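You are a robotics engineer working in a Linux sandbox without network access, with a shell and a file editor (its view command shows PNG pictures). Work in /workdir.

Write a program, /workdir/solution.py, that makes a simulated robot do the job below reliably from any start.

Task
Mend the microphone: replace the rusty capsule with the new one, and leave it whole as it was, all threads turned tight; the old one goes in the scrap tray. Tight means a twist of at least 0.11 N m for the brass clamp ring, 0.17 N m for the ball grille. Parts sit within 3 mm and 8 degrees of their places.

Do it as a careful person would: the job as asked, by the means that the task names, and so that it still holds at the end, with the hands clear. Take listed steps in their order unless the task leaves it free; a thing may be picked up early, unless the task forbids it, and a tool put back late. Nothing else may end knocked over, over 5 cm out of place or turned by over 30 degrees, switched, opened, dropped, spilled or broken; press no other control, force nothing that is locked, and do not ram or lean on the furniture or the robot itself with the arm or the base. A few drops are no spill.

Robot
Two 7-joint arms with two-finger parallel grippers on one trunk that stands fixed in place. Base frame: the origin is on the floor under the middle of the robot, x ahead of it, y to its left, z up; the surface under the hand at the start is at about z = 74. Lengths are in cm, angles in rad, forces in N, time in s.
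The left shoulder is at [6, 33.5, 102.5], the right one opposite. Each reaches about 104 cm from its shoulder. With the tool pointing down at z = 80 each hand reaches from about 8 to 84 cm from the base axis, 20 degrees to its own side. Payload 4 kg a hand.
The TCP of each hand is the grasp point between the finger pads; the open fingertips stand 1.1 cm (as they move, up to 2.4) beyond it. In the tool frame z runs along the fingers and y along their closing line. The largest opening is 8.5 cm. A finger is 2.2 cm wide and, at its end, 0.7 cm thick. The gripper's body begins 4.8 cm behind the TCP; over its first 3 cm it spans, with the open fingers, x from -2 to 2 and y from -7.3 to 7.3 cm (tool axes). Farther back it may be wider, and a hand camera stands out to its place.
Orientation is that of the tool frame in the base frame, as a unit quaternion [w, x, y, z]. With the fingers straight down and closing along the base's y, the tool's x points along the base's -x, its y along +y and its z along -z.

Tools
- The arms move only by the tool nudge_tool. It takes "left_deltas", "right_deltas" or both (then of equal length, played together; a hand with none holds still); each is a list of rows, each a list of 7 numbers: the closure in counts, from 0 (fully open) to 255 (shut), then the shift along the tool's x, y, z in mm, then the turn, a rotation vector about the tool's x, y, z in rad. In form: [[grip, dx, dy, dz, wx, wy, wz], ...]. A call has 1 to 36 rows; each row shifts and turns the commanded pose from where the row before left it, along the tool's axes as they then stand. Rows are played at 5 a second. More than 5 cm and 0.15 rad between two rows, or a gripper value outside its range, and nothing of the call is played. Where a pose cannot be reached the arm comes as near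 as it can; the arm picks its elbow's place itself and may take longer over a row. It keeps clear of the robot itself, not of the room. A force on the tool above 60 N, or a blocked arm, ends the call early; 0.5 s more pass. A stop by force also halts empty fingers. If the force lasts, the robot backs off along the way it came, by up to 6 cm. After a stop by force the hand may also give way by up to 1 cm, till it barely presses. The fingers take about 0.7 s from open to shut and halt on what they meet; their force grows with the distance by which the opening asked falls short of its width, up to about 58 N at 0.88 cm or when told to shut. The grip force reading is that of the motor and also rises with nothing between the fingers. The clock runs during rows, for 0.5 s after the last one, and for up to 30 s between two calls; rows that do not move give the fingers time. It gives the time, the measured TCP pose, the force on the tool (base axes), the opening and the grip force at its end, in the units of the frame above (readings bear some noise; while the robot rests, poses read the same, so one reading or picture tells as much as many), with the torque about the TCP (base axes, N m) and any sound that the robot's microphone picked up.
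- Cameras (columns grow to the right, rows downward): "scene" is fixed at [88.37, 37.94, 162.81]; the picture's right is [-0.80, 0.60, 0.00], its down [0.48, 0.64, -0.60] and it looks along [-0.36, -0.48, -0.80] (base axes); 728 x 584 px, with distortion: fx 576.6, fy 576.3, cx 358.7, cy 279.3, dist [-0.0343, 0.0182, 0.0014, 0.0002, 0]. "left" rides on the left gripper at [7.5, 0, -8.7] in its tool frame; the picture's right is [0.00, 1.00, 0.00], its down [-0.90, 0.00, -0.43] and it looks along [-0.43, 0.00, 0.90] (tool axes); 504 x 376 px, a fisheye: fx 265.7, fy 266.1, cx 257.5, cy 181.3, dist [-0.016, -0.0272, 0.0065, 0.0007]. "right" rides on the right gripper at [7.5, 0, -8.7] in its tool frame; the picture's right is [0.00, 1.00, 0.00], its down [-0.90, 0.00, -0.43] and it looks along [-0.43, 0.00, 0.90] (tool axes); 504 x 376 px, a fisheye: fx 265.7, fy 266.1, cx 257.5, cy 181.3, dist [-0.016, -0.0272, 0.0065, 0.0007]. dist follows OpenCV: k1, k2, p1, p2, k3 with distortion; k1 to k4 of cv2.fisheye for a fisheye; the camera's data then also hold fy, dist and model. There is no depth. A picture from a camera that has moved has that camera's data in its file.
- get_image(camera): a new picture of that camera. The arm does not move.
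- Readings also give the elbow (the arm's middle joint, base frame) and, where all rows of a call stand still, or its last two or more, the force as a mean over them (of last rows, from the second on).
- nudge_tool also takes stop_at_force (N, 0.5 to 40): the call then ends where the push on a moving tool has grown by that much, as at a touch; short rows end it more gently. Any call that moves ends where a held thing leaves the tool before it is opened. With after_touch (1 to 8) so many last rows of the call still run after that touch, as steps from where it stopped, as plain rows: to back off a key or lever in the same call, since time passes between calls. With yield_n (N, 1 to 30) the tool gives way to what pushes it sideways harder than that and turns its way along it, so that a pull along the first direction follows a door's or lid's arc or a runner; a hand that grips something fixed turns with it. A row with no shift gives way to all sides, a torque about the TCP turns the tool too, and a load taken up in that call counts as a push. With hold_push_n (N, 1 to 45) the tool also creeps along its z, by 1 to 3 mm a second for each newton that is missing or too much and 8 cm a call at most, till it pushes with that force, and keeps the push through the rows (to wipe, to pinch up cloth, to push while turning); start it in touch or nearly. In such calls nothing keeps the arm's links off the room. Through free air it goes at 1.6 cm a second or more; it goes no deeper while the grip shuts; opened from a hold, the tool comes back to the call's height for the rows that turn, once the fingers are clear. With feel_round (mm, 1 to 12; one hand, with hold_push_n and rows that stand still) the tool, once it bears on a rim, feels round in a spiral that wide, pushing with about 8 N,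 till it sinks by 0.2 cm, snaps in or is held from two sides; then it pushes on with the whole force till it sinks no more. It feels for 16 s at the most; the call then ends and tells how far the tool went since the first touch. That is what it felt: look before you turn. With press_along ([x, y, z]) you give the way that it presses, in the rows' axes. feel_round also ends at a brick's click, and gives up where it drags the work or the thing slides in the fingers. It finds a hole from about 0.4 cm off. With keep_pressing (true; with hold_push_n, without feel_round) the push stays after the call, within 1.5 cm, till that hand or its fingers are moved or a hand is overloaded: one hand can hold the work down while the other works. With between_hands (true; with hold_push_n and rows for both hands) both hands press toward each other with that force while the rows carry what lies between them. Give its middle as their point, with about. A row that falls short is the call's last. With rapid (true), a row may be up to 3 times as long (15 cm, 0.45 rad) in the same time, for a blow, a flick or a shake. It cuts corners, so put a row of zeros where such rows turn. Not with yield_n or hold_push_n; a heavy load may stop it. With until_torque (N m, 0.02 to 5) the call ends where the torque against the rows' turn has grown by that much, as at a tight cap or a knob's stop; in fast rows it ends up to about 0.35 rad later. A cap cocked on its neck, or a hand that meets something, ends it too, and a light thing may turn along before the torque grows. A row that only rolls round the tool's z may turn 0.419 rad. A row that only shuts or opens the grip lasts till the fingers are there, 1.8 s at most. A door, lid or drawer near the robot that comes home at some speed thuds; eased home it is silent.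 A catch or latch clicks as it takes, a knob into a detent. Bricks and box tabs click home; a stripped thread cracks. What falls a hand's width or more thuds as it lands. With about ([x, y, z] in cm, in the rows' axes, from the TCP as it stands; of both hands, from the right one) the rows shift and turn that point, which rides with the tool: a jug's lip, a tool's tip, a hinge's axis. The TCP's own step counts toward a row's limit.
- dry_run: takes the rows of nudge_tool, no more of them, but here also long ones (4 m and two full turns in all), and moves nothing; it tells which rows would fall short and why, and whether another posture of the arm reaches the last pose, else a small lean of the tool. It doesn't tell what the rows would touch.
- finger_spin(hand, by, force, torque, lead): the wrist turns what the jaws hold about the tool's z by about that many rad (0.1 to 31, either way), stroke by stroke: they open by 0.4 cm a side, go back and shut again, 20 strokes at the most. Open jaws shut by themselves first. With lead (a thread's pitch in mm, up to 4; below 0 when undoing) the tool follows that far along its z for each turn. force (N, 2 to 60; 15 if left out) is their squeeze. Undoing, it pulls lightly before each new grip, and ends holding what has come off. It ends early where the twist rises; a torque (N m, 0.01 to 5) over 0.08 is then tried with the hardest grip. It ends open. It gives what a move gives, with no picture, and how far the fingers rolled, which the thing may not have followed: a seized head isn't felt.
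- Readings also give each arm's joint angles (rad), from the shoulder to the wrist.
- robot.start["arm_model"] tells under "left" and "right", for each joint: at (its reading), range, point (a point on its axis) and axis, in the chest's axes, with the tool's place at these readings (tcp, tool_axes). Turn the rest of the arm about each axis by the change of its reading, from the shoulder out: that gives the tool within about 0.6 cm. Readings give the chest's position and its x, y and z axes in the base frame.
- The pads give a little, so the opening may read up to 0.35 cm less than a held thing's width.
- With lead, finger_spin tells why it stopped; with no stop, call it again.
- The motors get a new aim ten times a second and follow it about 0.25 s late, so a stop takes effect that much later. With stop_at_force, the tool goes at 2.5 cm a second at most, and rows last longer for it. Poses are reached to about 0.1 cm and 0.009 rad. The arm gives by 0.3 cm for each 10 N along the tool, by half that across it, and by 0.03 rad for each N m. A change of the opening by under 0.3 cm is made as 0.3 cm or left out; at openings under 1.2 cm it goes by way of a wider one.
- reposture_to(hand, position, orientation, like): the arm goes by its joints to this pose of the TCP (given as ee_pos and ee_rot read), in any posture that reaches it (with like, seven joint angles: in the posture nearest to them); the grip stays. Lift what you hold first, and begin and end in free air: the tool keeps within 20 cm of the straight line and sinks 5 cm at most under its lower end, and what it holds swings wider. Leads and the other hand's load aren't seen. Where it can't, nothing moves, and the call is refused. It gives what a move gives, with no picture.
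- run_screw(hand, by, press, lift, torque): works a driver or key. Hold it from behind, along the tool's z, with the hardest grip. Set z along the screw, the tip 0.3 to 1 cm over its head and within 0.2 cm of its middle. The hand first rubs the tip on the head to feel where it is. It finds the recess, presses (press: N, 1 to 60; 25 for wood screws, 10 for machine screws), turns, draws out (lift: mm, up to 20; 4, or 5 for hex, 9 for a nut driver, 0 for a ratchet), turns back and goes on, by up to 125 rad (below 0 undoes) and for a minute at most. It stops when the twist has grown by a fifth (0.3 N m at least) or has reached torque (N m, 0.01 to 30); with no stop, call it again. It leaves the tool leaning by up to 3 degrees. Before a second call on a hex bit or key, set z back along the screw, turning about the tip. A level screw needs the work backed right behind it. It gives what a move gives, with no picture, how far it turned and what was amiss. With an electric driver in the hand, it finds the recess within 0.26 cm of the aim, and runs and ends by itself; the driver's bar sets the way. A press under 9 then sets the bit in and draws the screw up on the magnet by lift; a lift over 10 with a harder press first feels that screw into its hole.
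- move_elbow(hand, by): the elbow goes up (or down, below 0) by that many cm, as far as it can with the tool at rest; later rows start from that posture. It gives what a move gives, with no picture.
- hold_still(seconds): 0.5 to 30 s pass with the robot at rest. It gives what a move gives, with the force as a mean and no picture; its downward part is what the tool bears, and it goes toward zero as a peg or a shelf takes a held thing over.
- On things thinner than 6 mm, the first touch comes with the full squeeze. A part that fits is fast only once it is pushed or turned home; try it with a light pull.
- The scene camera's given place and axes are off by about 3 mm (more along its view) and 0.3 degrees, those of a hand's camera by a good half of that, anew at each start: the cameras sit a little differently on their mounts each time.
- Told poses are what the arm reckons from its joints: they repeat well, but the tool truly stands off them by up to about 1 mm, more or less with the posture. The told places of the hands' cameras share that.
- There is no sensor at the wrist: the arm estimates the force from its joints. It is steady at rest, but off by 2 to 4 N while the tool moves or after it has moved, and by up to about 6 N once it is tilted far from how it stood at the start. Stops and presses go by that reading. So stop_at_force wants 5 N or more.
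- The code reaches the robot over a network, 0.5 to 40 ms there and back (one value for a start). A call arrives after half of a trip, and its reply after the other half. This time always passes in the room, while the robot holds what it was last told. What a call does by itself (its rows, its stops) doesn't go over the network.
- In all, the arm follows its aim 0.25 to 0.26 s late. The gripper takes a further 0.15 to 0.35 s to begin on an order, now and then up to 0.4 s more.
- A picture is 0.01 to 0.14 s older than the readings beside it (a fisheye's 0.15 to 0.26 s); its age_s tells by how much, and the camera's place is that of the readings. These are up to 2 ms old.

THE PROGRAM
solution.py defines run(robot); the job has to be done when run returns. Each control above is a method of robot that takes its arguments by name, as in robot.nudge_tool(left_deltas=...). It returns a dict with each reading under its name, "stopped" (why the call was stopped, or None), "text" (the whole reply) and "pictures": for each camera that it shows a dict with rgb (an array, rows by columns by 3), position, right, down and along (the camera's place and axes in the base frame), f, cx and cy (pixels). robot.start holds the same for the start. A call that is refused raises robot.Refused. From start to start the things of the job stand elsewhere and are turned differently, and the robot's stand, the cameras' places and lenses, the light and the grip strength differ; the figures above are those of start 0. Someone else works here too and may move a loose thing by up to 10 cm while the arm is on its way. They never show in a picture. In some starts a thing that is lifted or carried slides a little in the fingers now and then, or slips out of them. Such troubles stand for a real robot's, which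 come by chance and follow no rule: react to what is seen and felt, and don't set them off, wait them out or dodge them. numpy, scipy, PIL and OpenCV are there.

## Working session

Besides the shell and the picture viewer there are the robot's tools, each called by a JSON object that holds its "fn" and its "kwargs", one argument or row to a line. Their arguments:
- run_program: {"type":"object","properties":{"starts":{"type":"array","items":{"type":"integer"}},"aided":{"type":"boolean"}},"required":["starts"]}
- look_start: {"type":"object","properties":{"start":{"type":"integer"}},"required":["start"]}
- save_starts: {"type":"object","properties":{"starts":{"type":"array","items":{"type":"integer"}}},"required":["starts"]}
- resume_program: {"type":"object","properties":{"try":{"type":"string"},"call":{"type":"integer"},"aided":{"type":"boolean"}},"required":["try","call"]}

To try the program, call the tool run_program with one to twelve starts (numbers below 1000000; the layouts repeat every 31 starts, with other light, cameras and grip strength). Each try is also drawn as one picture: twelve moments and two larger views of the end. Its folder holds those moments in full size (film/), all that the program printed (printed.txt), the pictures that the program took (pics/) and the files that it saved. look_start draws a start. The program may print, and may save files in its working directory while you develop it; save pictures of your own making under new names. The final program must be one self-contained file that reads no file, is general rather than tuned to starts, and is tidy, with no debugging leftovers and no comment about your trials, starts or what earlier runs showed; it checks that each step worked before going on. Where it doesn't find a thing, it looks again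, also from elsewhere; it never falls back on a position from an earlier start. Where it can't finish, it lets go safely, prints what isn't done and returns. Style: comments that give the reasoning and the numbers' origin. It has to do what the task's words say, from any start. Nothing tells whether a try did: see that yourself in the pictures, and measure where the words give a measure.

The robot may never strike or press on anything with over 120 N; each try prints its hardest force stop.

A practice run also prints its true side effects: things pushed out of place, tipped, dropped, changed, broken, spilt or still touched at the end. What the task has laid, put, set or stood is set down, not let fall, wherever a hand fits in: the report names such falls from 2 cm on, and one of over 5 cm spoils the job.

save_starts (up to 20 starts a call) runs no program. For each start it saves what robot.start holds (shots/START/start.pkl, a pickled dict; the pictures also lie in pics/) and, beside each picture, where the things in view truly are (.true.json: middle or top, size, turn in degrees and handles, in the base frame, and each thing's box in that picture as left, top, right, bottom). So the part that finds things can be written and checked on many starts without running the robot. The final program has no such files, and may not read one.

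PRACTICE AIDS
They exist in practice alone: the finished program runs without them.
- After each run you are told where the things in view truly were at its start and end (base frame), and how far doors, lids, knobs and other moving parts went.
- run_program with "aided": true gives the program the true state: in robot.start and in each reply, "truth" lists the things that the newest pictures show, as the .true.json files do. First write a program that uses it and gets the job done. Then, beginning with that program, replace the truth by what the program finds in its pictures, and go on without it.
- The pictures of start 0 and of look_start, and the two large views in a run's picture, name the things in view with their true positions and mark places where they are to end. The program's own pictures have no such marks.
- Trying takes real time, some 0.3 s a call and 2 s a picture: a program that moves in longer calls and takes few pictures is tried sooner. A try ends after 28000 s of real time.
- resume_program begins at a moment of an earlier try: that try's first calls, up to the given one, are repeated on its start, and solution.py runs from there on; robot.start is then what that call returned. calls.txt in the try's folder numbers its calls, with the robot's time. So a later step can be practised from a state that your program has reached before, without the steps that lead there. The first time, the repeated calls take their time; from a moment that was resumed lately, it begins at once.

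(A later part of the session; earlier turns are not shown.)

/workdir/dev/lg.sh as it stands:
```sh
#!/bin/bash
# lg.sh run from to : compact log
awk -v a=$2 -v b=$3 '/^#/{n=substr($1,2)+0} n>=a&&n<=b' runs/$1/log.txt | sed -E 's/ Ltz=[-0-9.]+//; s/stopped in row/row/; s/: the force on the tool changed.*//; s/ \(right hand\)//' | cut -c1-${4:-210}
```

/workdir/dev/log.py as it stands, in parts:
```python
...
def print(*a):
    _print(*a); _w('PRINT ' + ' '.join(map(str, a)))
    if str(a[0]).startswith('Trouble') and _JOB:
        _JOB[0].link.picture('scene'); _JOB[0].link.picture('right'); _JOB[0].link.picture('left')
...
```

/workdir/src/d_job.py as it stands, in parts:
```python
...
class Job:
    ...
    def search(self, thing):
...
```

```bash
cd /workdir && for r in runs/027_* runs/025_start10[1368] runs/025_start112; do echo == $r; grep -E "unscrew:(ring|grille) R|take_off:(ring|grille) R" $r/log.txt | grep -v "ff=0\.[0-9] .*XXX" | awk '/j7=[12]\./' | sed -E 's/ t=[0-9.]+ \([0-9]+\)//; s/remove:[a-z]+\/take_off:[a-z]+\/?//; s/ [SBTLNOF]\[[^ ]*//g; s/STOP stopped in row/STOP/; s/ Ltz=[-0-9.]+//' | cut -c1-220; done
```

```text
== runs/027_start117
#23 unscrew:grille R p=[68.84,-8.97,90.32] j7=2.56 f=[-2.8,3.2,-0.6] tz=-0.1 w=5.2 ff=38.5 Lz=83.17 Lfz=5.6 TRUTH G[69.1,-9.0,89.8]y37t0 H[69.0,-9.0,82.0]y89t0
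#26 unscrew:grille R p=[68.88,-8.94,90.33] j7=2.52 f=[-2.0,2.7,-5.2] tz=-0.27 w=5.24 ff=39.1 Lz=83.16 Lfz=5.8 TRUTH G[69.1,-9.0,89.9]y-17t0 H[69.0,-9.0,82.0]y89t0
#29 unscrew:grille R p=[68.97,-9.06,90.61] j7=2.49 f=[-0.5,1.9,-1.0] tz=-0.2 w=5.08 ff=38.0 Lz=83.15 Lfz=4.7 TRUTH G[69.1,-9.1,90.3]y-70t2 H[69.0,-8.9,82.0]y90t0
#30  R p=[68.98,-9.03,96.1] j7=2.52 f=[-2.1,0.8,-0.7] tz=-0.03 w=5.08 ff=38.5 Lz=83.14 Lfz=4.6 TRUTH G[69.1,-9.1,95.8]y-70t2
#54 unscrew:ring R p=[69.03,-9.05,90.36] j7=2.46 f=[-2.3,2.6,-2.5] tz=0.1 w=3.08 ff=37.2 Lz=83.15 Lfz=4.0 TRUTH H[69.1,-9.0,82.0]y90t1
#57 unscrew:ring R p=[68.99,-9.08,90.38] j7=2.54 f=[-2.3,1.0,-5.1] tz=0.03 w=3.08 ff=38.5 Lz=83.15 Lfz=2.8 TRUTH H[69.1,-9.0,82.0]y90t1
#60 unscrew:ring R p=[68.98,-9.13,90.72] j7=2.44 f=[-1.8,1.1,-1.1] tz=-0.09 w=3.16 ff=38.9 Lz=83.15 Lfz=3.5 TRUTH H[69.0,-9.0,82.0]y90t1
#61  R p=[69.0,-9.12,95.44] j7=2.48 f=[-1.2,1.2,-1.4] tz=0.11 w=3.16 ff=39.2 Lz=83.15 Lfz=3.7
== runs/027_start118
#19 unscrew:grille R p=[58.91,6.01,90.24] j7=2.50 f=[1.4,0.9,1.8] tz=-0.13 w=5.15 ff=45.7 Lz=83.24 Lfz=8.2 TRUTH G[58.9,6.0,89.8]y38t0
#22 unscrew:grille R p=[58.89,5.99,90.25] j7=2.50 f=[0.5,1.0,-5.7] tz=-0.01 w=5.15 ff=46.0 Lz=83.24 Lfz=7.6 TRUTH G[59.0,6.0,89.9]y-16t0
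#25 unscrew:grille R p=[58.97,6.0,90.62] j7=2.50 f=[2.2,-0.1,0.5] tz=-0.09 w=5.23 ff=46.1 Lz=83.24 Lfz=7.4 TRUTH G[59.0,6.0,90.3]y-70t0
#26  R p=[58.87,6.07,96.1] j7=2.53 f=[1.4,-0.1,0.9] tz=-0.06 w=5.23 ff=46.8 Lz=83.24 Lfz=7.6 TRUTH G[58.9,6.0,95.8]y-70t0
#50 unscrew:ring R p=[58.8,5.96,90.28] j7=2.44 f=[4.3,-1.2,-1.4] tz=-0.08 w=3.16 ff=46.3 Lz=83.26 Lfz=6.9
#53 unscrew:ring R p=[58.83,5.96,90.3] j7=2.49 f=[4.2,-0.1,-4.6] tz=-0.07 w=3.12 ff=46.0 Lz=83.26 Lfz=9.5
#56 unscrew:ring R p=[58.86,5.99,90.71] j7=2.49 f=[2.5,0.7,0.6] tz=0.01 w=3.08 ff=45.6 Lz=83.25 Lfz=8.6
#57  R p=[58.82,6.04,95.48] j7=2.52 f=[1.5,-0.1,0.3] tz=-0.11 w=3.08 ff=45.8 Lz=83.25 Lfz=8.3
== runs/027_start120
#19 unscrew:grille R p=[59.1,-8.95,90.37] j7=2.24 f=[0.5,-0.9,3.5] tz=0.09 w=5.21 ff=33.3 Lz=83.38 Lfz=6.7 TRUTH G[59.0,-9.0,89.8]y30t0
#22 unscrew:grille R p=[59.02,-8.95,90.33] j7=2.25 f=[1.9,-0.8,-4.6] tz=0.07 w=5.16 ff=32.5 Lz=83.38 Lfz=6.6 TRUTH G[59.0,-9.0,89.9]y-38t0
#25 unscrew:grille R p=[59.11,-8.95,90.33] j7=2.24 f=[0.6,-0.6,-4.6] tz=-0.06 w=5.21 ff=33.0 Lz=83.38 Lfz=7.0 TRUTH G[59.0,-9.0,89.9]y-107t0
#28 unscrew:grille R p=[59.05,-8.94,90.66] j7=2.26 f=[-0.9,0.5,-0.2] tz=-0.04 w=5.21 ff=28.4 Lz=83.38 Lfz=6.6 TRUTH G[59.0,-9.0,90.3]y-174t0 H[59.0,-9.0,82.0]y91t0
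#29  R p=[59.08,-8.96,96.23] j7=2.28 f=[-1.1,-0.1,0.3] tz=-0.08 w=5.21 ff=28.9 Lz=83.39 Lfz=6.2 TRUTH G[59.0,-9.0,95.8]y-174t0
#53 unscrew:ring R p=[59.03,-8.97,90.38] j7=2.19 f=[-3.6,1.8,1.1] tz=-0.01 w=3.04 ff=31.6 Lz=83.38 Lfz=7.8
#56 unscrew:ring R p=[59.07,-8.96,90.37] j7=2.25 f=[0.7,0.9,-6.4] tz=-0.04 w=3.17 ff=33.7 Lz=83.38 Lfz=7.6
#59 unscrew:ring R p=[59.07,-8.98,90.77] j7=2.25 f=[-0.3,0.6,-0.1] tz=0.01 w=3.17 ff=33.7 Lz=83.38 Lfz=6.8
#60  R p=[59.09,-8.87,92.88] j7=2.26 f=[-0.3,0.3,0.9] tz=-0.08 w=2.4 ff=0.0 Lz=83.38 Lfz=0.6 STOP 5 (right hand): the held thing left the tool; the commanded pose is now the measured one
#75 unscrew:ring R p=[59.1,-8.95,90.48] j7=2.23 f=[-0.1,2.3,0.5] tz=-0.34 w=3.04 ff=31.4 Lz=83.29 Lfz=4.4 TRUTH R[59.1,-9.0,88.5]y-69t0 H[59.0,-9.0,82.0]y105t0
#78 unscrew:ring R p=[59.13,-8.95,90.49] j7=2.25 f=[-0.6,0.6,-0.7] tz=-0.03 w=3.08 ff=31.2 Lz=83.28 Lfz=4.3 TRUTH R[59.1,-9.0,88.5]y-69t0 H[59.1,-9.0,82.0]y106t0
#81 unscrew:ring R p=[59.1,-8.95,90.71] j7=2.25 f=[-0.6,1.5,-0.8] tz=0.05 w=3.12 ff=33.0 Lz=83.27 Lfz=4.3 TRUTH R[59.1,-9.0,88.9]y-136t0 H[59.1,-9.0,82.0]y105t0
#82  R p=[59.1,-8.93,95.43] j7=2.28 f=[-0.6,0.4,0.3] tz=0.05 w=3.12 ff=33.5 Lz=83.27 Lfz=4.6 TRUTH R[59.1,-9.0,93.6]y-136t0 H[59.0,-9.0,82.0]y105t0
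== runs/027_start131
#21 unscrew:grille R p=[58.93,-8.92,90.19] j7=2.24 f=[-0.6,2.3,-1.9] tz=-0.22 w=5.2 ff=27.9 Lz=83.18 Lfz=9.6 TRUTH G[59.0,-9.0,89.8]y31t0
#24 unscrew:grille R p=[58.94,-8.92,90.3] j7=2.25 f=[0.9,1.9,-6.0] tz=-0.12 w=5.2 ff=31.3 Lz=83.18 Lfz=9.4 TRUTH G[59.0,-9.0,89.9]y-37t0
#27 unscrew:grille R p=[58.94,-8.92,90.25] j7=2.25 f=[1.2,2.5,-9.8] tz=-0.12 w=5.12 ff=28.2 Lz=83.19 Lfz=8.6 TRUTH G[59.0,-9.0,89.9]y-104t0 H[59.0,-9.0,82.0]y90t0
#30 unscrew:grille R p=[58.93,-8.86,90.65] j7=2.24 f=[-1.2,2.5,1.1] tz=-0.11 w=5.25 ff=29.1 Lz=83.18 Lfz=10.1 TRUTH G[59.0,-8.9,90.3]y-173t2
#31  R p=[58.89,-8.9,96.21] j7=2.26 f=[-0.4,1.4,-0.6] tz=0.0 w=5.25 ff=28.6 Lz=83.18 Lfz=9.9 TRUTH G[59.0,-9.0,95.9]y-173t2
#55 unscrew:ring R p=[58.8,-8.96,90.23] j7=2.19 f=[-2.6,2.2,-0.7] tz=-0.22 w=3.04 ff=27.1 Lz=83.2 Lfz=8.4 TRUTH H[59.1,-9.0,82.0]y90t1
#58 unscrew:ring R p=[58.89,-8.96,90.29] j7=2.24 f=[1.9,0.6,-4.7] tz=-0.07 w=3.17 ff=31.6 Lz=83.2 Lfz=8.1
#61 unscrew:ring R p=[58.95,-8.92,90.68] j7=2.24 f=[0.1,1.7,-0.4] tz=-0.15 w=3.17 ff=26.1 Lz=83.19 Lfz=6.7
#62  R p=[58.87,-8.92,95.38] j7=2.26 f=[-0.9,0.5,-0.4] tz=-0.22 w=3.17 ff=25.7 Lz=83.19 Lfz=7.0
== runs/027_start134
#19 unscrew:grille R p=[59.0,-4.02,90.21] j7=2.30 f=[0.0,0.9,-1.2] tz=-0.03 w=5.12 ff=24.2 Lz=83.12 Lfz=9.3 TRUTH G[59.0,-4.0,89.8]y25t0 H[59.0,-4.0,82.0]y91t0
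#22 unscrew:grille R p=[59.02,-4.01,90.24] j7=2.30 f=[2.2,-0.3,-6.3] tz=-0.01 w=5.18 ff=25.3 Lz=83.13 Lfz=9.6 TRUTH G[59.0,-4.0,89.9]y-40t0
#25 unscrew:grille R p=[59.08,-4.08,90.32] j7=2.31 f=[2.2,-0.1,-4.5] tz=-0.11 w=5.25 ff=25.3 Lz=83.15 Lfz=10.4 TRUTH G[59.0,-4.1,89.9]y-104t0
#28 unscrew:grille R p=[59.01,-3.95,90.59] j7=2.31 f=[-0.1,2.3,-0.5] tz=-0.1 w=5.18 ff=26.4 Lz=83.16 Lfz=10.7 TRUTH G[59.0,-4.0,90.3]y-168t1
#31 unscrew:grille R p=[59.0,-4.01,90.56] j7=2.30 f=[-0.9,2.0,-2.3] tz=-0.28 w=5.15 ff=24.0 Lz=82.57 Lfz=0.9 TRUTH G[59.1,-4.0,90.2]y112t0 H[59.1,-4.0,82.3]y9t0
#32  R p=[59.06,-4.0,96.14] j7=2.33 f=[-0.9,0.0,-2.0] tz=-0.31 w=5.15 ff=24.6 Lz=82.5 Lfz=1.3 TRUTH G[59.2,-4.0,95.8]y113t0 H[59.0,-4.0,82.2]y9t0
#56 unscrew:ring R p=[58.93,-3.96,90.26] j7=2.24 f=[-2.2,2.1,-0.1] tz=-0.07 w=3.04 ff=21.6 Lz=82.72 Lfz=0.5 TRUTH H[59.1,-3.9,82.4]y9t0
#59 unscrew:ring R p=[59.04,-4.01,90.44] j7=2.31 f=[1.4,2.2,-4.5] tz=-0.06 w=3.14 ff=25.4 Lz=82.86 Lfz=2.7 TRUTH H[59.0,-4.0,82.5]y9t0
#62 unscrew:ring R p=[59.0,-4.02,90.66] j7=2.31 f=[-0.3,1.8,-0.2] tz=-0.16 w=3.17 ff=24.5 Lz=82.71 Lfz=0.5 TRUTH H[59.0,-4.0,82.4]y10t0
#63  R p=[58.95,-3.99,95.4] j7=2.34 f=[-0.4,0.7,-1.0] tz=-0.23 w=3.17 ff=24.5 Lz=82.7 Lfz=0.5
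== runs/027_start137
#19 unscrew:grille R p=[63.94,-14.02,90.31] j7=2.30 f=[2.2,-1.5,-1.4] tz=-0.15 w=5.28 ff=48.0 Lz=83.17 Lfz=2.6 TRUTH G[64.0,-14.0,89.8]y32t0
#22 unscrew:grille R p=[63.93,-14.06,90.3] j7=2.31 f=[3.1,-0.5,-7.3] tz=-0.12 w=5.2 ff=45.2 Lz=83.17 Lfz=3.9 TRUTH G[64.0,-14.1,89.9]y-33t0
#25 unscrew:grille R p=[63.88,-14.05,90.37] j7=2.32 f=[1.6,-4.1,-7.6] tz=-0.06 w=5.24 ff=46.7 Lz=83.17 Lfz=2.6 TRUTH G[64.0,-14.1,89.9]y-97t0
#28 unscrew:grille R p=[63.91,-14.05,90.69] j7=2.31 f=[2.0,-2.9,-1.3] tz=-0.16 w=5.2 ff=46.0 Lz=83.16 Lfz=2.8 TRUTH G[63.9,-14.1,90.4]y-161t0
#29  R p=[63.94,-14.0,96.2] j7=2.34 f=[1.5,-3.6,-1.4] tz=-0.07 w=5.2 ff=46.6 Lz=83.16 Lfz=3.0 TRUTH G[64.0,-14.0,95.6]y-162t1
#53 unscrew:ring R p=[63.95,-14.03,90.26] j7=2.25 f=[2.9,-1.8,-1.2] tz=-0.12 w=3.16 ff=41.5 Lz=83.16 Lfz=0.9
#56 unscrew:ring R p=[63.97,-14.03,90.31] j7=2.33 f=[2.9,-2.6,-5.4] tz=-0.19 w=3.08 ff=36.3 Lz=83.16 Lfz=1.8
#59 unscrew:ring R p=[63.87,-13.99,90.68] j7=2.32 f=[0.1,-2.7,-0.9] tz=-0.05 w=3.04 ff=32.7 Lz=83.15 Lfz=1.1
#60  R p=[63.85,-13.95,95.45] j7=2.34 f=[0.7,-3.4,-0.2] tz=-0.22 w=3.04 ff=32.6 Lz=83.15 Lfz=1.2
== runs/027_start140
#19 unscrew:grille R p=[59.16,-4.04,90.25] j7=2.29 f=[-0.8,1.1,-2.8] tz=0.16 w=5.12 ff=39.7 Lz=83.29 Lfz=2.4 TRUTH G[59.1,-4.1,89.8]y24t1 H[59.1,-4.0,82.0]y90t1
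#22 unscrew:grille R p=[59.12,-4.03,90.26] j7=2.30 f=[0.8,2.2,-9.5] tz=0.0 w=5.12 ff=33.8 Lz=83.28 Lfz=4.4 TRUTH G[59.1,-4.1,89.9]y-37t0
#25 unscrew:grille R p=[59.13,-4.06,90.31] j7=2.30 f=[-1.7,0.3,-8.6] tz=0.27 w=5.24 ff=43.9 Lz=83.29 Lfz=2.8 TRUTH G[59.2,-4.1,90.0]y-103t1 H[59.1,-4.0,82.0]y90t1
#28 unscrew:grille R p=[59.22,-4.09,90.72] j7=2.30 f=[1.1,1.4,-0.8] tz=0.14 w=5.24 ff=46.4 Lz=83.27 Lfz=4.5 TRUTH G[59.2,-4.1,90.4]y-165t2 H[59.1,-4.0,82.0]y91t1
#29  R p=[59.22,-4.05,96.24] j7=2.33 f=[-0.3,-0.3,-1.1] tz=0.07 w=5.24 ff=46.0 Lz=83.27 Lfz=4.5 TRUTH G[59.2,-4.1,95.9]y-165t2
#53 unscrew:ring R p=[59.11,-4.08,90.37] j7=2.26 f=[-1.3,0.9,-2.1] tz=0.15 w=3.11 ff=35.6 Lz=83.27 Lfz=2.2 TRUTH H[59.1,-4.0,82.0]y91t1
#56 unscrew:ring R p=[59.14,-4.07,90.38] j7=2.31 f=[-2.0,1.3,-7.7] tz=-0.12 w=3.16 ff=40.2 Lz=83.26 Lfz=2.3 TRUTH H[59.1,-4.0,82.0]y90t1
#59 unscrew:ring R p=[59.1,-4.13,90.69] j7=2.30 f=[0.4,1.4,-1.3] tz=0.11 w=3.16 ff=40.2 Lz=83.26 Lfz=4.0
#60  R p=[59.07,-4.11,95.45] j7=2.32 f=[0.2,-0.5,-1.0] tz=0.05 w=3.16 ff=40.0 Lz=83.26 Lfz=4.1
== runs/027_start18
#21 unscrew:grille R p=[59.02,6.1,90.24] j7=2.50 f=[-0.5,-0.6,0.7] tz=0.07 w=5.15 ff=26.9 Lz=83.38 Lfz=6.2 TRUTH G[59.1,6.0,89.8]y39t1
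#24 unscrew:grille R p=[59.05,6.06,90.22] j7=2.50 f=[0.8,1.0,-6.0] tz=0.01 w=5.15 ff=26.3 Lz=83.38 Lfz=6.5 TRUTH G[59.1,6.0,89.9]y-16t0 H[59.1,6.0,82.0]y90t0
#27 unscrew:grille R p=[59.16,6.06,90.54] j7=2.50 f=[-1.6,0.4,0.7] tz=0.05 w=5.25 ff=25.7 Lz=83.38 Lfz=6.8 TRUTH G[59.3,6.0,90.2]y-71t3 H[59.1,6.0,82.0]y90t1
#28  R p=[59.05,6.04,96.14] j7=2.54 f=[-0.8,-1.5,-1.6] tz=0.02 w=5.25 ff=25.6 Lz=83.38 Lfz=6.9 TRUTH G[59.2,6.0,95.8]y-71t3
#52 unscrew:ring R p=[58.99,6.02,90.29] j7=2.46 f=[-1.2,-1.1,-0.4] tz=0.04 w=3.15 ff=26.5 Lz=83.36 Lfz=7.0
#55 unscrew:ring R p=[59.02,6.01,90.3] j7=2.50 f=[0.1,-0.4,-5.3] tz=0.12 w=3.12 ff=25.0 Lz=83.37 Lfz=7.3
#58 unscrew:ring R p=[58.98,6.03,90.63] j7=2.50 f=[0.1,-0.5,-0.1] tz=0.08 w=3.05 ff=24.7 Lz=83.36 Lfz=7.0
#59  R p=[59.07,6.08,95.46] j7=2.54 f=[0.3,0.0,0.4] tz=-0.01 w=3.05 ff=24.3 Lz=83.36 Lfz=7.5
== runs/025_start101
#20 unscrew:grille R p=[58.94,-4.06,90.22] j7=2.29 f=[-0.5,-1.3,-0.7] tz=0.02 w=5.11 ff=29.4 Lz=83.15 Lfz=7.9 TRUTH G[59.0,-4.1,89.8]y29t0
#23 unscrew:grille R p=[59.03,-4.08,90.31] j7=2.32 f=[2.7,1.4,-6.1] tz=-0.1 w=5.11 ff=28.8 Lz=83.15 Lfz=8.8 TRUTH G[58.9,-4.1,89.9]y-31t0
#26 unscrew:grille R p=[58.99,-4.04,90.43] j7=2.32 f=[2.0,0.5,-4.0] tz=-0.07 w=5.11 ff=28.3 Lz=83.14 Lfz=7.4 TRUTH G[59.0,-4.0,89.9]y-92t0
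#29 unscrew:grille R p=[58.91,-4.03,90.66] j7=2.31 f=[0.3,-1.8,-2.3] tz=-0.02 w=5.11 ff=29.4 Lz=83.15 Lfz=7.4 TRUTH G[58.8,-4.0,90.3]y-152t2
#32 unscrew:grille R p=[58.88,-4.12,90.67] j7=2.30 f=[-2.9,-0.9,-0.3] tz=0.0 w=5.11 ff=53.0 Lz=83.13 Lfz=6.7 TRUTH G[58.9,-4.1,90.3]y148t2
#33  R p=[58.89,-4.09,96.14] j7=2.33 f=[-1.6,-1.2,-1.1] tz=-0.12 w=5.11 ff=53.5 Lz=83.13 Lfz=6.8 TRUTH G[58.9,-4.1,95.8]y148t2
#56 unscrew:ring R p=[58.88,-4.07,90.3] j7=2.27 f=[1.6,0.8,-1.2] tz=0.0 w=3.08 ff=30.0 Lz=83.14 Lfz=5.2
#59 unscrew:ring R p=[58.93,-4.13,90.32] j7=2.32 f=[1.3,-1.8,-4.1] tz=0.14 w=3.11 ff=30.5 Lz=83.11 Lfz=4.7 TRUTH H[59.0,-4.1,82.0]y90t1
#62 unscrew:ring R p=[58.9,-4.08,90.64] j7=2.31 f=[-0.3,-2.0,-1.8] tz=-0.01 w=3.11 ff=31.1 Lz=83.11 Lfz=4.4
#65 unscrew:ring R p=[58.9,-4.08,90.76] j7=2.29 f=[-3.4,0.2,-1.2] tz=-0.04 w=3.08 ff=27.5 Lz=83.1 Lfz=6.0 TRUTH H[59.0,-4.1,82.0]y90t1
#66  R p=[58.93,-4.12,95.43] j7=2.33 f=[-1.3,0.4,-0.5] tz=-0.04 w=3.08 ff=28.0 Lz=83.1 Lfz=5.9
== runs/025_start103
#22 unscrew:grille R p=[59.09,-3.87,90.31] j7=2.31 f=[1.3,-2.0,1.3] tz=-0.02 w=5.29 ff=36.0 Lz=83.3 Lfz=6.1 TRUTH G[59.0,-3.9,89.8]y33t0 H[59.0,-4.0,82.0]y91t0
#25 unscrew:grille R p=[59.08,-3.9,90.27] j7=2.34 f=[2.6,0.0,-5.4] tz=0.03 w=5.21 ff=37.8 Lz=83.31 Lfz=4.9 TRUTH G[59.0,-4.0,89.9]y-30t0
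#28 unscrew:grille R p=[59.09,-3.91,90.26] j7=2.34 f=[0.4,-0.1,-5.3] tz=-0.1 w=5.24 ff=35.8 Lz=83.32 Lfz=4.3 TRUTH G[59.0,-4.0,89.9]y-93t0
#31 unscrew:grille R p=[59.1,-3.85,90.69] j7=2.34 f=[0.5,-0.9,-0.4] tz=0.02 w=5.24 ff=34.1 Lz=83.32 Lfz=5.6 TRUTH G[59.0,-3.9,90.4]y-156t1
#32  R p=[59.12,-3.89,96.18] j7=2.35 f=[2.8,-0.8,-2.4] tz=0.02 w=5.24 ff=34.4 Lz=83.32 Lfz=5.6 TRUTH G[59.1,-4.0,95.9]y-157t1
#55 unscrew:ring R p=[58.95,-3.88,90.48] j7=2.31 f=[-0.5,-1.8,-0.7] tz=-0.09 w=3.16 ff=34.6 Lz=83.32 Lfz=6.2
#58 unscrew:ring R p=[59.02,-3.94,90.4] j7=2.33 f=[1.6,-0.9,-3.2] tz=-0.02 w=3.16 ff=35.3 Lz=83.28 Lfz=7.4
#61 unscrew:ring R p=[59.05,-3.9,90.73] j7=2.35 f=[0.2,-1.3,-1.0] tz=-0.04 w=3.13 ff=34.9 Lz=83.27 Lfz=5.8
#62  R p=[59.04,-3.92,95.45] j7=2.35 f=[1.2,0.1,-0.8] tz=0.0 w=3.13 ff=34.4 Lz=83.27 Lfz=5.6
== runs/025_start106
#18 unscrew:grille R p=[64.1,-13.85,90.21] j7=2.41 f=[2.6,-1.3,-2.8] tz=-0.22 w=5.13 ff=27.4 Lz=83.31 Lfz=4.7 TRUTH G[64.0,-14.0,89.8]y35t0
#21 unscrew:grille R p=[64.05,-13.93,90.24] j7=2.36 f=[2.4,-1.4,-6.7] tz=-0.09 w=5.13 ff=28.4 Lz=83.31 Lfz=5.6 TRUTH G[64.0,-14.0,89.9]y-33t0
#24 unscrew:grille R p=[64.1,-13.95,90.26] j7=2.34 f=[0.2,-1.6,-8.0] tz=-0.18 w=5.08 ff=27.5 Lz=83.3 Lfz=5.9 TRUTH G[64.0,-14.0,89.9]y-95t0
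#27 unscrew:grille R p=[64.07,-13.94,90.64] j7=2.34 f=[-1.2,0.0,-1.9] tz=-0.25 w=5.13 ff=28.4 Lz=83.29 Lfz=5.1 TRUTH G[64.1,-14.0,90.4]y-157t2
#28  R p=[63.99,-13.9,96.23] j7=2.38 f=[0.3,0.0,-0.5] tz=-0.11 w=5.13 ff=28.0 Lz=83.29 Lfz=5.2 TRUTH G[64.0,-14.0,95.9]y-157t2
#51 unscrew:ring R p=[63.97,-13.94,90.36] j7=2.29 f=[1.1,-0.3,-1.6] tz=-0.01 w=3.04 ff=28.5 Lz=83.29 Lfz=4.5
#54 unscrew:ring R p=[64.01,-13.96,90.29] j7=2.34 f=[1.0,0.8,-7.4] tz=-0.02 w=3.08 ff=27.3 Lz=83.29 Lfz=4.2
#57 unscrew:ring R p=[63.97,-13.92,90.7] j7=2.35 f=[-0.5,-1.0,-1.0] tz=-0.18 w=3.08 ff=26.2 Lz=83.28 Lfz=3.4 TRUTH H[64.1,-14.0,82.0]y91t0
#58  R p=[63.96,-13.92,95.44] j7=2.39 f=[-0.5,-0.1,-1.6] tz=-0.29 w=3.08 ff=26.0 Lz=83.28 Lfz=3.0
== runs/025_start108
#20 unscrew:grille R p=[59.03,-14.04,90.25] j7=2.20 f=[0.9,-0.5,-2.2] tz=-0.06 w=5.11 ff=34.5 Lz=83.19 Lfz=5.5 TRUTH G[59.1,-14.1,89.8]y26t0 H[59.1,-14.0,82.0]y90t0
#23 unscrew:grille R p=[58.97,-14.05,90.27] j7=2.22 f=[2.3,-0.6,-6.6] tz=0.01 w=5.25 ff=51.9 Lz=83.19 Lfz=5.8 TRUTH G[59.0,-14.1,89.9]y-44t0 H[59.0,-14.0,82.0]y90t0
#26 unscrew:grille R p=[59.01,-14.06,90.31] j7=2.22 f=[3.4,-0.8,-8.0] tz=-0.12 w=5.25 ff=52.6 Lz=83.19 Lfz=5.6 TRUTH G[59.0,-14.1,89.9]y-113t0 H[59.0,-14.0,82.0]y90t0
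#29 unscrew:grille R p=[58.92,-13.96,90.62] j7=2.24 f=[0.1,-2.6,-1.4] tz=-0.03 w=5.11 ff=35.7 Lz=83.17 Lfz=6.0 TRUTH G[58.9,-14.0,90.3]y178t2 H[59.1,-14.0,82.0]y91t0
#30  R p=[58.98,-13.99,96.13] j7=2.28 f=[0.6,-0.9,-1.1] tz=-0.12 w=5.11 ff=36.2 Lz=83.17 Lfz=5.7 TRUTH G[58.9,-14.0,95.9]y178t2
#53 unscrew:ring R p=[58.86,-14.04,90.39] j7=2.17 f=[0.8,-3.0,0.3] tz=-0.19 w=3.07 ff=37.9 Lz=83.2 Lfz=3.8 TRUTH H[59.0,-14.0,82.0]y91t0
#56 unscrew:ring R p=[58.98,-14.03,90.47] j7=2.24 f=[3.7,-1.2,-4.4] tz=-0.04 w=3.15 ff=44.5 Lz=83.21 Lfz=4.0 TRUTH H[59.0,-14.0,82.0]y90t0
#59 unscrew:ring R p=[58.96,-14.01,90.71] j7=2.25 f=[1.6,-2.0,-3.4] tz=-0.07 w=3.11 ff=34.2 Lz=83.18 Lfz=3.3
#60  R p=[58.88,-14.03,95.43] j7=2.28 f=[0.7,-3.0,-1.1] tz=-0.06 w=3.11 ff=34.6 Lz=83.18 Lfz=3.1 TRUTH H[59.1,-14.0,82.0]y91t0
== runs/025_start112
#18 unscrew:grille R p=[68.91,-9.02,90.25] j7=2.53 f=[-1.9,0.3,0.5] tz=-0.21 w=5.21 ff=39.2 Lz=83.27 Lfz=7.1 TRUTH G[68.9,-9.0,89.8]y37t1
#21 unscrew:grille R p=[68.85,-8.99,90.18] j7=2.55 f=[-1.0,0.7,-6.5] tz=-0.04 w=5.25 ff=39.2 Lz=83.28 Lfz=8.2 TRUTH G[68.8,-9.0,89.9]y-17t1
#24 unscrew:grille R p=[68.87,-9.04,90.67] j7=2.49 f=[-0.8,1.1,-0.6] tz=-0.14 w=5.08 ff=29.6 Lz=83.28 Lfz=7.5 TRUTH G[68.9,-9.1,90.3]y-71t1
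#25  R p=[68.93,-9.03,96.15] j7=2.52 f=[-1.6,0.2,-1.1] tz=-0.18 w=5.08 ff=29.2 Lz=83.28 Lfz=7.5 TRUTH G[68.9,-9.0,95.8]y-71t1
#48 unscrew:ring R p=[68.72,-8.99,90.34] j7=2.46 f=[-0.7,0.2,0.0] tz=-0.03 w=3.17 ff=29.7 Lz=83.29 Lfz=7.4
#51 unscrew:ring R p=[68.75,-9.06,90.25] j7=2.50 f=[-1.0,0.2,-6.0] tz=-0.06 w=3.17 ff=29.8 Lz=83.3 Lfz=8.2 TRUTH H[69.0,-9.0,82.0]y90t1
#54 unscrew:ring R p=[68.84,-9.04,90.6] j7=2.47 f=[-0.2,-0.6,-1.6] tz=-0.09 w=3.07 ff=28.8 Lz=83.3 Lfz=6.3 TRUTH H[69.0,-9.0,82.0]y90t1
#57 unscrew:ring R p=[68.78,-9.02,90.76] j7=2.56 f=[-1.4,-0.8,-1.0] tz=0.05 w=3.04 ff=29.6 Lz=83.26 Lfz=5.8
#58  R p=[68.83,-8.98,95.45] j7=2.60 f=[-1.0,1.5,-1.1] tz=-0.04 w=3.04 ff=29.1 Lz=83.27 Lfz=6.0
```

```bash
cd /workdir && for r in 120 140; do grep -B9 -A24 "Trouble: the pop filter" runs/027_start$r/log.txt | sed -E 's/ Lz=.*Ltz=[-0-9.]+//; s/ [SBTLNOH]\[[^ ]*//g' | cut -c1-230; echo; done
```

```text
#174 t=384.6 (4) mount:ring/screw_on:ring R p=[58.95,-8.9,90.31] j7=-0.82 f=[-0.5,0.6,0.5] tz=-0.02 w=4.39 ff=0.0 TRUTH R[59.0,-9.0,88.3]y136t0
PRINT clamp ring: 12.9 rad, 0.53 N m
#175 t=387.1 (9) mount:filter/fetch:filter/search/travel R p=[67.07,-33.82,95.52] j7=-0.02 f=[-0.6,1.8,0.1] tz=-0.07 w=8.52 ff=0.0
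#176 PIC right mount:filter/fetch:filter/search 
     find pop filter [ 66.93 -33.82  74.  ] q=1.00
     find ball grille [ 66.86 -21.81  74.  ] q=0.62
#177 t=389.3 (5) mount:filter/fetch:filter/travel R p=[67.01,-33.83,81.1] j7=-0.04 f=[-0.1,1.1,-0.4] tz=0.07 w=8.52 ff=0.1 TRUTH F[66.5,-34.3,75.4]y88t0
#178 PIC right mount:filter/fetch:filter F[63.3,-38.1,75.4]y89t0
     fit fetch [ 66.93 -33.82  74.  ] -> [ 67.81 -34.13  74.  ] q=0.03
PRINT Trouble: the pop filter isn't where it was.
#179 PIC scene  F[63.2,-38.2,75.4]y89t0
#180 PIC right  
#181 PIC left  
#182 t=391.4 (2) recover R p=[66.97,-33.82,81.09] j7=-0.04 f=[-0.3,1.2,-1.3] tz=0.04 w=8.52 ff=0.0
#183 t=392.1 (2) recover/press_handle L p=[58.99,-8.86,83.3] j7=2.64 f=[6.1,1.9,-0.2] tz=-0.87 w=3.12 ff=33.3
#184 t=393.8 (5) recover/travel R p=[66.96,-33.73,95.54] j7=-0.02 f=[-0.5,-0.3,1.0] tz=0.08 w=8.52 ff=0.0
#185 t=394.5 (2) mount:filter/fetch:filter/search/travel R p=[66.96,-33.73,95.49] j7=-0.02 f=[-0.5,-0.4,1.0] tz=0.08 w=8.52 ff=0.1
#186 PIC right mount:filter/fetch:filter/search 
     find pop filter [ 63.27 -38.04  74.  ] q=1.00
     find ball grille [ 66.83 -21.78  74.  ] q=0.58
#187 t=397.1 (6) mount:filter/fetch:filter/travel R p=[63.25,-38.06,81.07] j7=0.01 f=[-0.3,1.0,0.9] tz=-0.04 w=8.52 ff=0.0
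#188 PIC right mount:filter/fetch:filter 
     fit fetch [ 63.27 -38.04  74.  ] -> [ 63.2  -38.12  74.  ] q=0.99
#189 t=400.4 (7) mount:filter/fetch:filter R p=[63.23,-38.15,77.12] j7=0.01 f=[-0.6,0.0,0.9] tz=-0.03 w=5.24 ff=0.0
#190 t=401.7 (3) mount:filter/fetch:filter R p=[63.24,-38.14,77.17] j7=0.01 f=[-0.8,0.1,1.9] tz=-0.03 w=2.68 ff=3.8
#191 t=404.5 (8) mount:filter/fetch:filter R p=[63.29,-38.19,77.14] j7=1.32 f=[1.0,0.8,0.1] tz=0.07 w=4.32 ff=0.1
#192 t=405.8 (5) mount:filter/fetch:filter/grip:filter R p=[63.24,-38.14,77.15] j7=1.31 f=[0.6,1.4,0.7] tz=0.11 w=2.68 ff=3.7
#193 PIC right mount:filter/fetch:filter 
#194 t=407.1 (4) mount:filter/fetch:filter R p=[63.21,-38.15,80.16] j7=1.33 f=[-0.7,0.6,0.4] tz=-0.05 w=2.68 ff=3.3 TRUTH F[63.2,-38.2,78.4]y89t0
#195 t=411.0 (16) mount:filter/lower_on:filter/travel R p=[59.03,-9.03,96.15] j7=0.91 f=[0.5,0.6,0.2] tz=0.17 w=2.68 ff=3.4 TRUTH F[59.0,-9.0,94.7]y90t0
#196 PIC right mount:filter/lower_on:filter 
     fit lower_on [59.04 -9.03 93.05] -> [58.84 -9.34 93.05] q=0.40
#197 t=412.9 (5) mount:filter/lower_on:filter R p=[59.01,-8.9,94.77] j7=0.90 f=[-0.5,0.5,1.3] tz=0.14 w=2.68 ff=3.4 TRUTH F[59.0,-8.9,93.3]y90t0
#198 t=415.0 (10) mount:filter/lower_on:filter R p=[59.02,-8.86,93.29] j7=0.89 f=[-0.6,-0.4,1.5] tz=0.04 w=2.68 ff=3.1 STOP stopped in row 8 (right hand): the force on the tool changed by as much as was asked; the commanded pose n

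#155 t=334.4 (8) mount:ring/screw_on:ring R p=[58.9,-3.8,90.16] j7=-1.59 f=[0.9,-1.3,0.6] tz=0.02 w=4.4 ff=0.1 TRUTH R[59.0,-4.0,88.3]y178t0
PRINT clamp ring: 13.7 rad, 0.41 N m
#156 t=337.3 (14) mount:filter/fetch:filter/search/travel R p=[53.11,-17.97,95.51] j7=-0.36 f=[0.2,0.0,-1.2] tz=0.17 w=8.51 ff=0.1 TRUTH R[59.0,-3.9,88.3]y178t0
#157 PIC right mount:filter/fetch:filter/search 
     find pop filter [ 53.05 -17.94  74.  ] q=1.00
     find ball grille none
#158 t=339.5 (9) mount:filter/fetch:filter/travel R p=[53.08,-17.92,81.01] j7=-0.38 f=[0.5,0.7,1.7] tz=0.01 w=8.51 ff=0.1 TRUTH F[55.3,-16.5,75.4]y97t0
#159 PIC right mount:filter/fetch:filter F[57.3,-15.1,75.4]y98t0
     fit fetch [ 53.05 -17.94  74.  ] -> [ 53.24 -17.16  74.  ] q=0.03
PRINT Trouble: the pop filter isn't where it was.
#160 PIC scene  
#161 PIC right  
#162 PIC left  
#163 t=341.5 (4) recover R p=[53.08,-17.94,81.09] j7=-0.38 f=[0.4,0.8,2.1] tz=0.01 w=8.51 ff=0.0
#164 t=342.2 (3) recover/press_handle L p=[58.92,-3.93,83.25] j7=2.64 f=[1.9,-2.0,-2.9] tz=-0.12 w=3.11 ff=45.4
#165 t=343.9 (8) recover/travel R p=[53.05,-17.92,95.62] j7=-0.36 f=[1.2,1.5,-0.7] tz=0.05 w=8.51 ff=0.0
#166 t=344.7 (3) mount:filter/fetch:filter/search/travel R p=[53.04,-17.92,95.48] j7=-0.36 f=[0.9,1.3,-0.4] tz=-0.03 w=8.51 ff=0.0
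#167 PIC right mount:filter/fetch:filter/search 
     find pop filter [ 57.38 -15.1   74.  ] q=1.00
     find ball grille none
#168 t=347.4 (13) mount:filter/fetch:filter/travel R p=[57.37,-15.12,81.08] j7=0.05 f=[-0.4,-1.5,0.6] tz=0.17 w=8.51 ff=0.1 TRUTH R[59.0,-4.0,88.3]y178t0
#169 PIC right mount:filter/fetch:filter R[59.0,-3.9,88.3]y178t0
     fit fetch [ 57.38 -15.1   74.  ] -> [ 57.34 -15.14  74.  ] q=1.00
#170 t=350.9 (16) mount:filter/fetch:filter R p=[57.36,-15.15,77.13] j7=0.02 f=[0.3,-0.3,-0.6] tz=0.17 w=5.21 ff=0.0 TRUTH R[59.0,-4.0,88.3]y178t0
#171 t=352.0 (7) mount:filter/fetch:filter R p=[57.37,-15.14,77.17] j7=0.02 f=[0.0,-0.5,1.5] tz=0.18 w=2.24 ff=22.7 TRUTH F[57.3,-15.2,75.4]y96t0
#172 t=354.9 (17) mount:filter/fetch:filter R p=[57.36,-15.16,77.09] j7=-1.21 f=[0.1,-0.8,-0.8] tz=0.23 w=4.37 ff=0.1 TRUTH
#173 t=356.2 (7) mount:filter/fetch:filter/grip:filter R p=[57.37,-15.15,77.11] j7=-1.21 f=[-0.1,-0.6,-0.3] tz=0.23 w=2.72 ff=1.6 TRUTH F[57.4,-15.2,75.4]y95t0
#174 PIC right mount:filter/fetch:filter F[57.3,-15.2,75.4]y95t0
#175 t=357.5 (7) mount:filter/fetch:filter R p=[57.34,-15.16,80.15] j7=-1.22 f=[-0.3,0.1,-0.9] tz=0.22 w=2.72 ff=2.0 TRUTH F[57.3,-15.2,78.4]y95t0
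#176 t=360.4 (19) mount:filter/lower_on:filter/travel R p=[59.1,-4.05,96.15] j7=-1.45 f=[0.9,0.0,-0.5] tz=-0.02 w=2.72 ff=1.9 TRUTH F[59.1,-4.1,94.4]y95t0
#177 PIC right mount:filter/lower_on:filter 
     fit lower_on [59.09 -4.05 93.05] -> [59.16 -3.93 93.05] q=0.32
#178 t=362.2 (8) mount:filter/lower_on:filter R p=[59.07,-3.94,94.87] j7=-1.45 f=[0.6,-0.2,-0.3] tz=0.09 w=2.72 ff=2.1 TRUTH F[59.0,-4.0,93.1]y95t0
#179 t=365.4 (21) mount:filter/lower_on:filter R p=[59.07,-3.95,92.02] j7=-1.44 f=[1.2,0.2,0.7] tz=0.09 w=3.16 ff=24.3 STOP stopped in row 12 (right hand): the force on the tool changed by as much as was asked; the commanded pose 
```

```bash
cd /workdir && for r in 117 18; do grep -E "scrap/(set_down|search|find_tray)" runs/027_start$r/log.txt | sed -E 's/ Lz=.*Ltz=[-0-9.]+//; s/ [SBLNH]\[[^ ]*//g; s/: the force on the tool changed.*got//' | cut -c1-230; echo; done; cat > dev/gaps.py <<'E'
import re,sys,glob
for f in sorted(glob.glob('runs/02[5-9]_*/log.txt')+glob.glob('runs/03*/log.txt')):
    L=[l for l in open(f) if l.startswith('#') and ' R p=' in l]
    out=[]
    for a,b,c in zip(L,L[1:],L[2:]):
        if 'unscrew' in a and '/grip' in a.split()[3]:
            g=lambda l:(float(re.search(r'R p=\[[^]]*,([-\d.]+)\]',l)[1]),float(re.search(r'Lz=([\d.]+)',l)[1]),float(re.search(r'f=\[[^]]*,([-\d.]+)\]',l)[1]))
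            (z0,l0,f0),(z1,l1,f1)=g(a),g(b)
            out.append(f"{z1-l1-z0+l0:.2f}/{f1-f0:.0f}"+('' if 'unscrew' in c else '* |'))
    if out: print(f[5:-8],' '.join(out))
E
python3 dev/gaps.py
```

```text
#81 t=200.0 (5) scrap/find_tray/search/travel R p=[65.8,6.77,96.77] j7=-0.60 f=[-0.8,0.2,0.7] tz=-0.17 w=1.96 ff=39.4
#82 PIC right scrap/find_tray/search O[66.2,6.9,94.8]y90t8
#83 t=201.9 (8) scrap/find_tray/travel R p=[67.73,7.21,87.83] j7=-0.59 f=[-1.2,1.1,-0.2] tz=-0.02 w=1.96 ff=39.6 TRUTH O[68.1,7.3,85.9]y90t7
#84 PIC right scrap/find_tray 
#85 t=203.6 (7) scrap/set_down:capsule R p=[70.03,6.81,80.99] j7=-0.58 f=[0.3,0.3,-0.1] tz=-0.13 w=1.96 ff=40.0 TRUTH O[70.4,6.9,79.0]y90t9
#86 PIC right scrap/set_down:capsule 
#87 t=206.8 (15) scrap/set_down:capsule R p=[70.14,6.77,78.18] j7=-0.58 f=[-0.1,1.8,0.6] tz=0.01 w=1.96 ff=39.6 STOP stopped in row 11 (right hand) TRUTH O[70.5,6.9,76.3]y90t9
#88 t=208.2 (5) scrap/set_down:capsule R p=[70.07,6.73,78.19] j7=-0.58 f=[-0.2,1.3,-0.2] tz=0.04 w=3.6 ff=0.1 TRUTH O[70.7,7.0,76.2]y90t1
#89 t=210.8 (8) scrap/search/travel R p=[65.78,7.17,95.51] j7=-0.60 f=[-0.3,0.4,0.3] tz=-0.13 w=8.52 ff=0.0 TRUTH O[70.7,7.0,76.2]y90t0
#90 PIC right scrap/search 

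#78 t=187.7 (10) scrap/find_tray/search/travel R p=[53.13,28.82,96.74] j7=-0.90 f=[-0.5,-0.8,-0.1] tz=0.12 w=1.95 ff=43.9
#79 PIC right scrap/find_tray/search O[53.5,29.3,94.9]y92t20
#80 t=189.8 (7) scrap/find_tray/travel R p=[55.62,28.05,87.93] j7=-0.87 f=[-0.6,-0.8,1.2] tz=0.02 w=1.95 ff=43.8 TRUTH O[55.9,28.4,86.1]y92t17
#81 PIC right scrap/find_tray 
#82 t=191.5 (6) scrap/set_down:capsule R p=[57.64,27.18,80.88] j7=-0.83 f=[-1.0,-0.9,0.3] tz=0.15 w=1.95 ff=43.1 TRUTH O[58.0,27.6,79.0]y92t18
#83 PIC right scrap/set_down:capsule 
#84 t=194.6 (15) scrap/set_down:capsule R p=[57.7,27.23,78.14] j7=-0.83 f=[-0.8,1.1,2.5] tz=0.07 w=1.95 ff=43.9 STOP stopped in row 11 (right hand) TRUTH O[58.0,27.6,76.3]y92t18 T[58.7,28.1,75.2]y120t0
#85 t=195.7 (5) scrap/set_down:capsule R p=[57.7,27.23,78.12] j7=-0.83 f=[-0.6,1.3,1.4] tz=0.07 w=3.6 ff=0.2 TRUTH O[56.6,27.1,75.5]y151t95 T[58.6,28.0,75.2]y120t0
#86 t=198.3 (8) scrap/search/travel R p=[53.54,28.08,95.49] j7=-0.89 f=[-0.2,-0.5,1.0] tz=0.13 w=8.53 ff=0.0
#87 PIC right scrap/search 

025_start101 0.08/-3 0.15/-7 0.14/-3 0.35/-3 0.41/-0* | 0.09/-2 0.12/-6 0.36/-5 0.50/-2* |
025_start103 0.12/0 0.10/-6 0.08/-4 0.51/1* | 0.16/-4 0.13/-4 0.52/1* |
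025_start106 0.10/-3 0.05/-9 0.09/-8 0.47/-2* | 0.09/-4 0.07/-6 0.51/-2* |
025_start108 0.11/-2 0.10/-7 0.11/-8 0.49/-1* | 0.13/1 0.08/-5 0.39/-5* |
025_start112 0.11/-1 0.09/-6 0.52/-1* | 0.13/0 0.11/-6 0.29/-5 0.47/-3* |
025_start118 0.08/-2 0.10/-6 0.47/-0* |
027_start117 0.06/-3 0.10/-7 0.47/-2* | 0.13/-2 0.12/-4 0.43/-1* |
027_start118 0.10/-1 0.13/-6 0.42/-3* | 0.10/-2 0.06/-5 0.46/-1* |
027_start120 0.14/-0 0.18/-5 0.14/-5 0.41/-2* | 0.17/-2 0.15/-8 0.50/-1* | 0.32/-1 0.22/-2 0.44/-1* |
027_start131 0.11/-3 0.10/-8 0.09/-10 0.41/-1* | 0.09/-1 0.09/-5 0.42/-1* |
027_start134 0.08/-1 0.11/-6 0.09/-7 0.36/-2 0.89/-2* | 0.08/0 0.08/-4 0.45/1* |
027_start137 0.09/0 0.08/-7 0.09/-8 0.43/-0* | 0.08/1 0.09/-6 0.50/-1* |
027_start140 0.11/-3 0.14/-10 0.09/-8 0.50/0* | 0.12/-1 0.11/-7 0.39/-0* |
027_start18 0.14/-1 0.11/-6 0.39/-0* | 0.13/-2 0.09/-6 0.40/-1* |
```

```bash
cd /workdir && dev/lg.sh 027_start117 88 112 260 | sed -E 's/ [SBLN]\[[^ ]*//g'; grep -n " O\[" runs/027_start117/log.txt | tail -5 | sed -E 's/^([0-9]+):(#?[0-9a-z]+) .*( O\[[^ ]*).*/\2 \3/'; ls runs/027_start117/pics | sed -n 1,60p | tr '\n' ' '
```

```text
#88 t=208.2 (5) scrap/set_down:capsule R p=[70.07,6.73,78.19] j7=-0.58 f=[-0.2,1.3,-0.2] tz=0.04 w=3.6 ff=0.1 Lz=114.99 Lfz=1.9 TRUTH O[70.7,7.0,76.2]y90t1
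#89 t=210.8 (8) scrap/search/travel R p=[65.78,7.17,95.51] j7=-0.60 f=[-0.3,0.4,0.3] tz=-0.13 w=8.52 ff=0.0 Lz=114.99 Lfz=2.0 TRUTH O[70.7,7.0,76.2]y90t0
#90 PIC right scrap/search 
     find scrap tray [70.72  7.16 74.  ] q=0.95
#91 t=217.0 (21) mount:capsule/steady/calibrate/travel R p=[68.9,-9.13,94.52] j7=2.67 f=[-1.6,0.0,-0.3] tz=0.06 w=8.52 ff=0.0 Lz=114.99 Lfz=0.8
#92 PIC right mount:capsule/steady/calibrate 
     find stand [68.93 -8.93 74.  ] q=0.73
     fit calibrate [68.93 -8.93 74.  ] -> [68.92 -8.93 74.07] q=0.70
#93 t=221.8 (16) mount:capsule/steady/calibrate/travel R p=[68.9,-8.9,94.49] j7=-0.32 f=[-0.9,1.0,0.5] tz=0.05 w=8.52 ff=0.1 Lz=114.99 Lfz=0.6
#94 PIC right mount:capsule/steady/calibrate 
     find stand [69.13 -8.91 74.  ] q=0.79
     fit calibrate [69.13 -8.91 74.  ] -> [69.13 -8.9  74.  ] q=0.79
     fit see_head [68.92 -8.93 86.2 ] -> [69.05 -8.89 86.2 ] q=0.66
     fit see_head [69.13 -8.9  86.2 ] -> [69.02 -8.93 86.2 ] q=0.80
     calibrated axis [69.03 -8.91] camera [ 7.42  0.07 -9.03]
#95 t=226.8 (18) mount:capsule/steady L p=[68.91,3.19,96.07] j7=2.18 f=[-4.0,-3.8,-3.1] tz=0.62 w=8.52 ff=0.1
#96 PIC right mount:capsule/steady 
     find stand [69.15 -8.92 74.  ] q=0.80
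#97 t=228.7 (6) mount:capsule/steady L p=[69.06,-3.8,83.43] j7=2.29 f=[-4.1,-3.7,1.3] tz=0.67 w=8.52 ff=0.0 TRUTH O[70.7,6.9,76.2]y90t0
#98 PIC right mount:capsule/steady O[70.7,6.9,76.2]y90t2
     find stand [69.16 -8.88 74.  ] q=0.79
#99 t=231.9 (12) mount:capsule/steady L p=[69.03,-8.81,83.32] j7=2.29 f=[-4.6,-3.9,-1.6] tz=0.66 w=3.84 ff=0.1 TRUTH O[70.0,2.9,75.5]y-173t95 T[70.8,7.0,75.2]y98t0
#100 t=233.3 (6) mount:capsule/steady L p=[69.04,-8.8,83.33] j7=2.29 f=[-4.2,-3.8,-1.5] tz=0.62 w=3.16 ff=39.7 TRUTH H[69.0,-9.0,82.0]y90t1
#101 PIC right mount:capsule/steady 
     fit see_head [69.03 -8.91 86.2 ] -> [68.88 -8.96 86.2 ] q=0.71
#102 t=234.4 (5) mount:capsule/steady L p=[69.09,-8.82,83.35] j7=2.28 f=[-6.1,-3.9,-1.4] tz=0.62 w=3.16 ff=39.7 TRUTH H[69.0,-9.0,82.0]y89t1
#103 PIC right mount:capsule/steady H[69.0,-9.0,82.0]y89t0
     fit see_head [69.03 -8.91 86.2 ] -> [68.96 -8.97 86.2 ] q=0.73
#104 t=236.8 (11) mount:capsule/fetch:capsule/search/travel R p=[73.21,-26.09,95.43] j7=-0.06 f=[-0.3,1.0,-0.8] tz=-0.18 w=8.52 ff=0.1 Lz=83.34 Lfz=-1.4
#105 PIC right mount:capsule/fetch:capsule/search 
     find wooden block [ 73.38 -25.86  74.  ] q=0.94
     find ball grille [ 63.31 -22.91  74.  ] q=0.45
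     find clamp ring [ 67.07 -44.12  74.  ] q=0.74
     find pop filter [ 65.81 -33.42  74.  ] q=1.00
#106 t=239.4 (12) mount:capsule/fetch:capsule/travel R p=[73.42,-25.97,82.68] j7=-0.03 f=[-0.3,0.5,0.9] tz=-0.27 w=8.52 ff=0.0 Lz=83.34 Lfz=-2.1
#107 PIC right mount:capsule/fetch:capsule H[69.0,-8.9,82.0]y89t0
     fit fetch [ 73.38 -25.86  74.9 ] -> [ 73.32 -25.99  74.9 ] q=0.52
#108 t=242.1 (13) mount:capsule/fetch:capsule R p=[73.31,-26.0,78.69] j7=-0.02 f=[-0.5,0.4,0.3] tz=-0.07 w=4.0 ff=0.1 Lz=83.34 Lfz=-1.8 TRUTH H[69.0,-8.9,82.0]y90t0
#109 t=244.4 (13) mount:capsule/fetch:capsule R p=[73.3,-26.0,78.68] j7=-0.02 f=[-0.5,0.4,0.2] tz=-0.06 w=1.96 ff=23.1 Lz=83.33 Lfz=-1.8 TRUTH
#110 t=247.2 (14) mount:capsule/fetch:capsule R p=[73.42,-26.02,78.75] j7=1.41 f=[-0.7,1.2,-0.2] tz=-0.03 w=3.12 ff=0.2 Lz=83.33 Lfz=-1.7
#111 t=248.3 (8) mount:capsule/fetch:capsule/grip:capsule R p=[73.41,-26.01,78.72] j7=1.41 f=[-0.6,1.1,-0.1] tz=-0.01 w=1.96 ff=40.4 Lz=83.33 Lfz=-1.8 TRUTH
#112 PIC right mount:capsule/fetch:capsule 
#88  O[70.7,7.0,76.2]y90t1
#89  O[70.7,7.0,76.2]y90t0
#97  O[70.7,6.9,76.2]y90t0
#98  O[70.7,6.9,76.2]y90t2
#99  O[70.0,2.9,75.5]y-173t95
000_left.json 000_left.png 000_right.json 000_right.png 000_scene.json 000_scene.png 007_right.json 007_right.png 010_right.json 010_right.png 012_right.json 012_right.png 015_right.json 015_right.png 018_right.json 018_right.png 021_right.json 021_right.png 023_right.json 023_right.png 044_right.json 044_right.png 047_right.json 047_right.png 059_right.json 059_right.png 062_right.json 062_right.png 084_right.json 084_right.png 088_right.json 088_right.png 107_right.json 107_right.png 109_right.json 109_right.png 111_right.json 111_right.png 116_right.json 116_right.png 118_right.json 118_right.png 120_right.json 120_right.png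 123_right.json 123_right.png 125_right.json 125_right.png 128_right.json 128_right.png 131_right.json 131_right.png 133_right.json 133_right.png 135_right.json 135_right.png 141_right.json 141_right.png 144_right.json 144_right.png 
```

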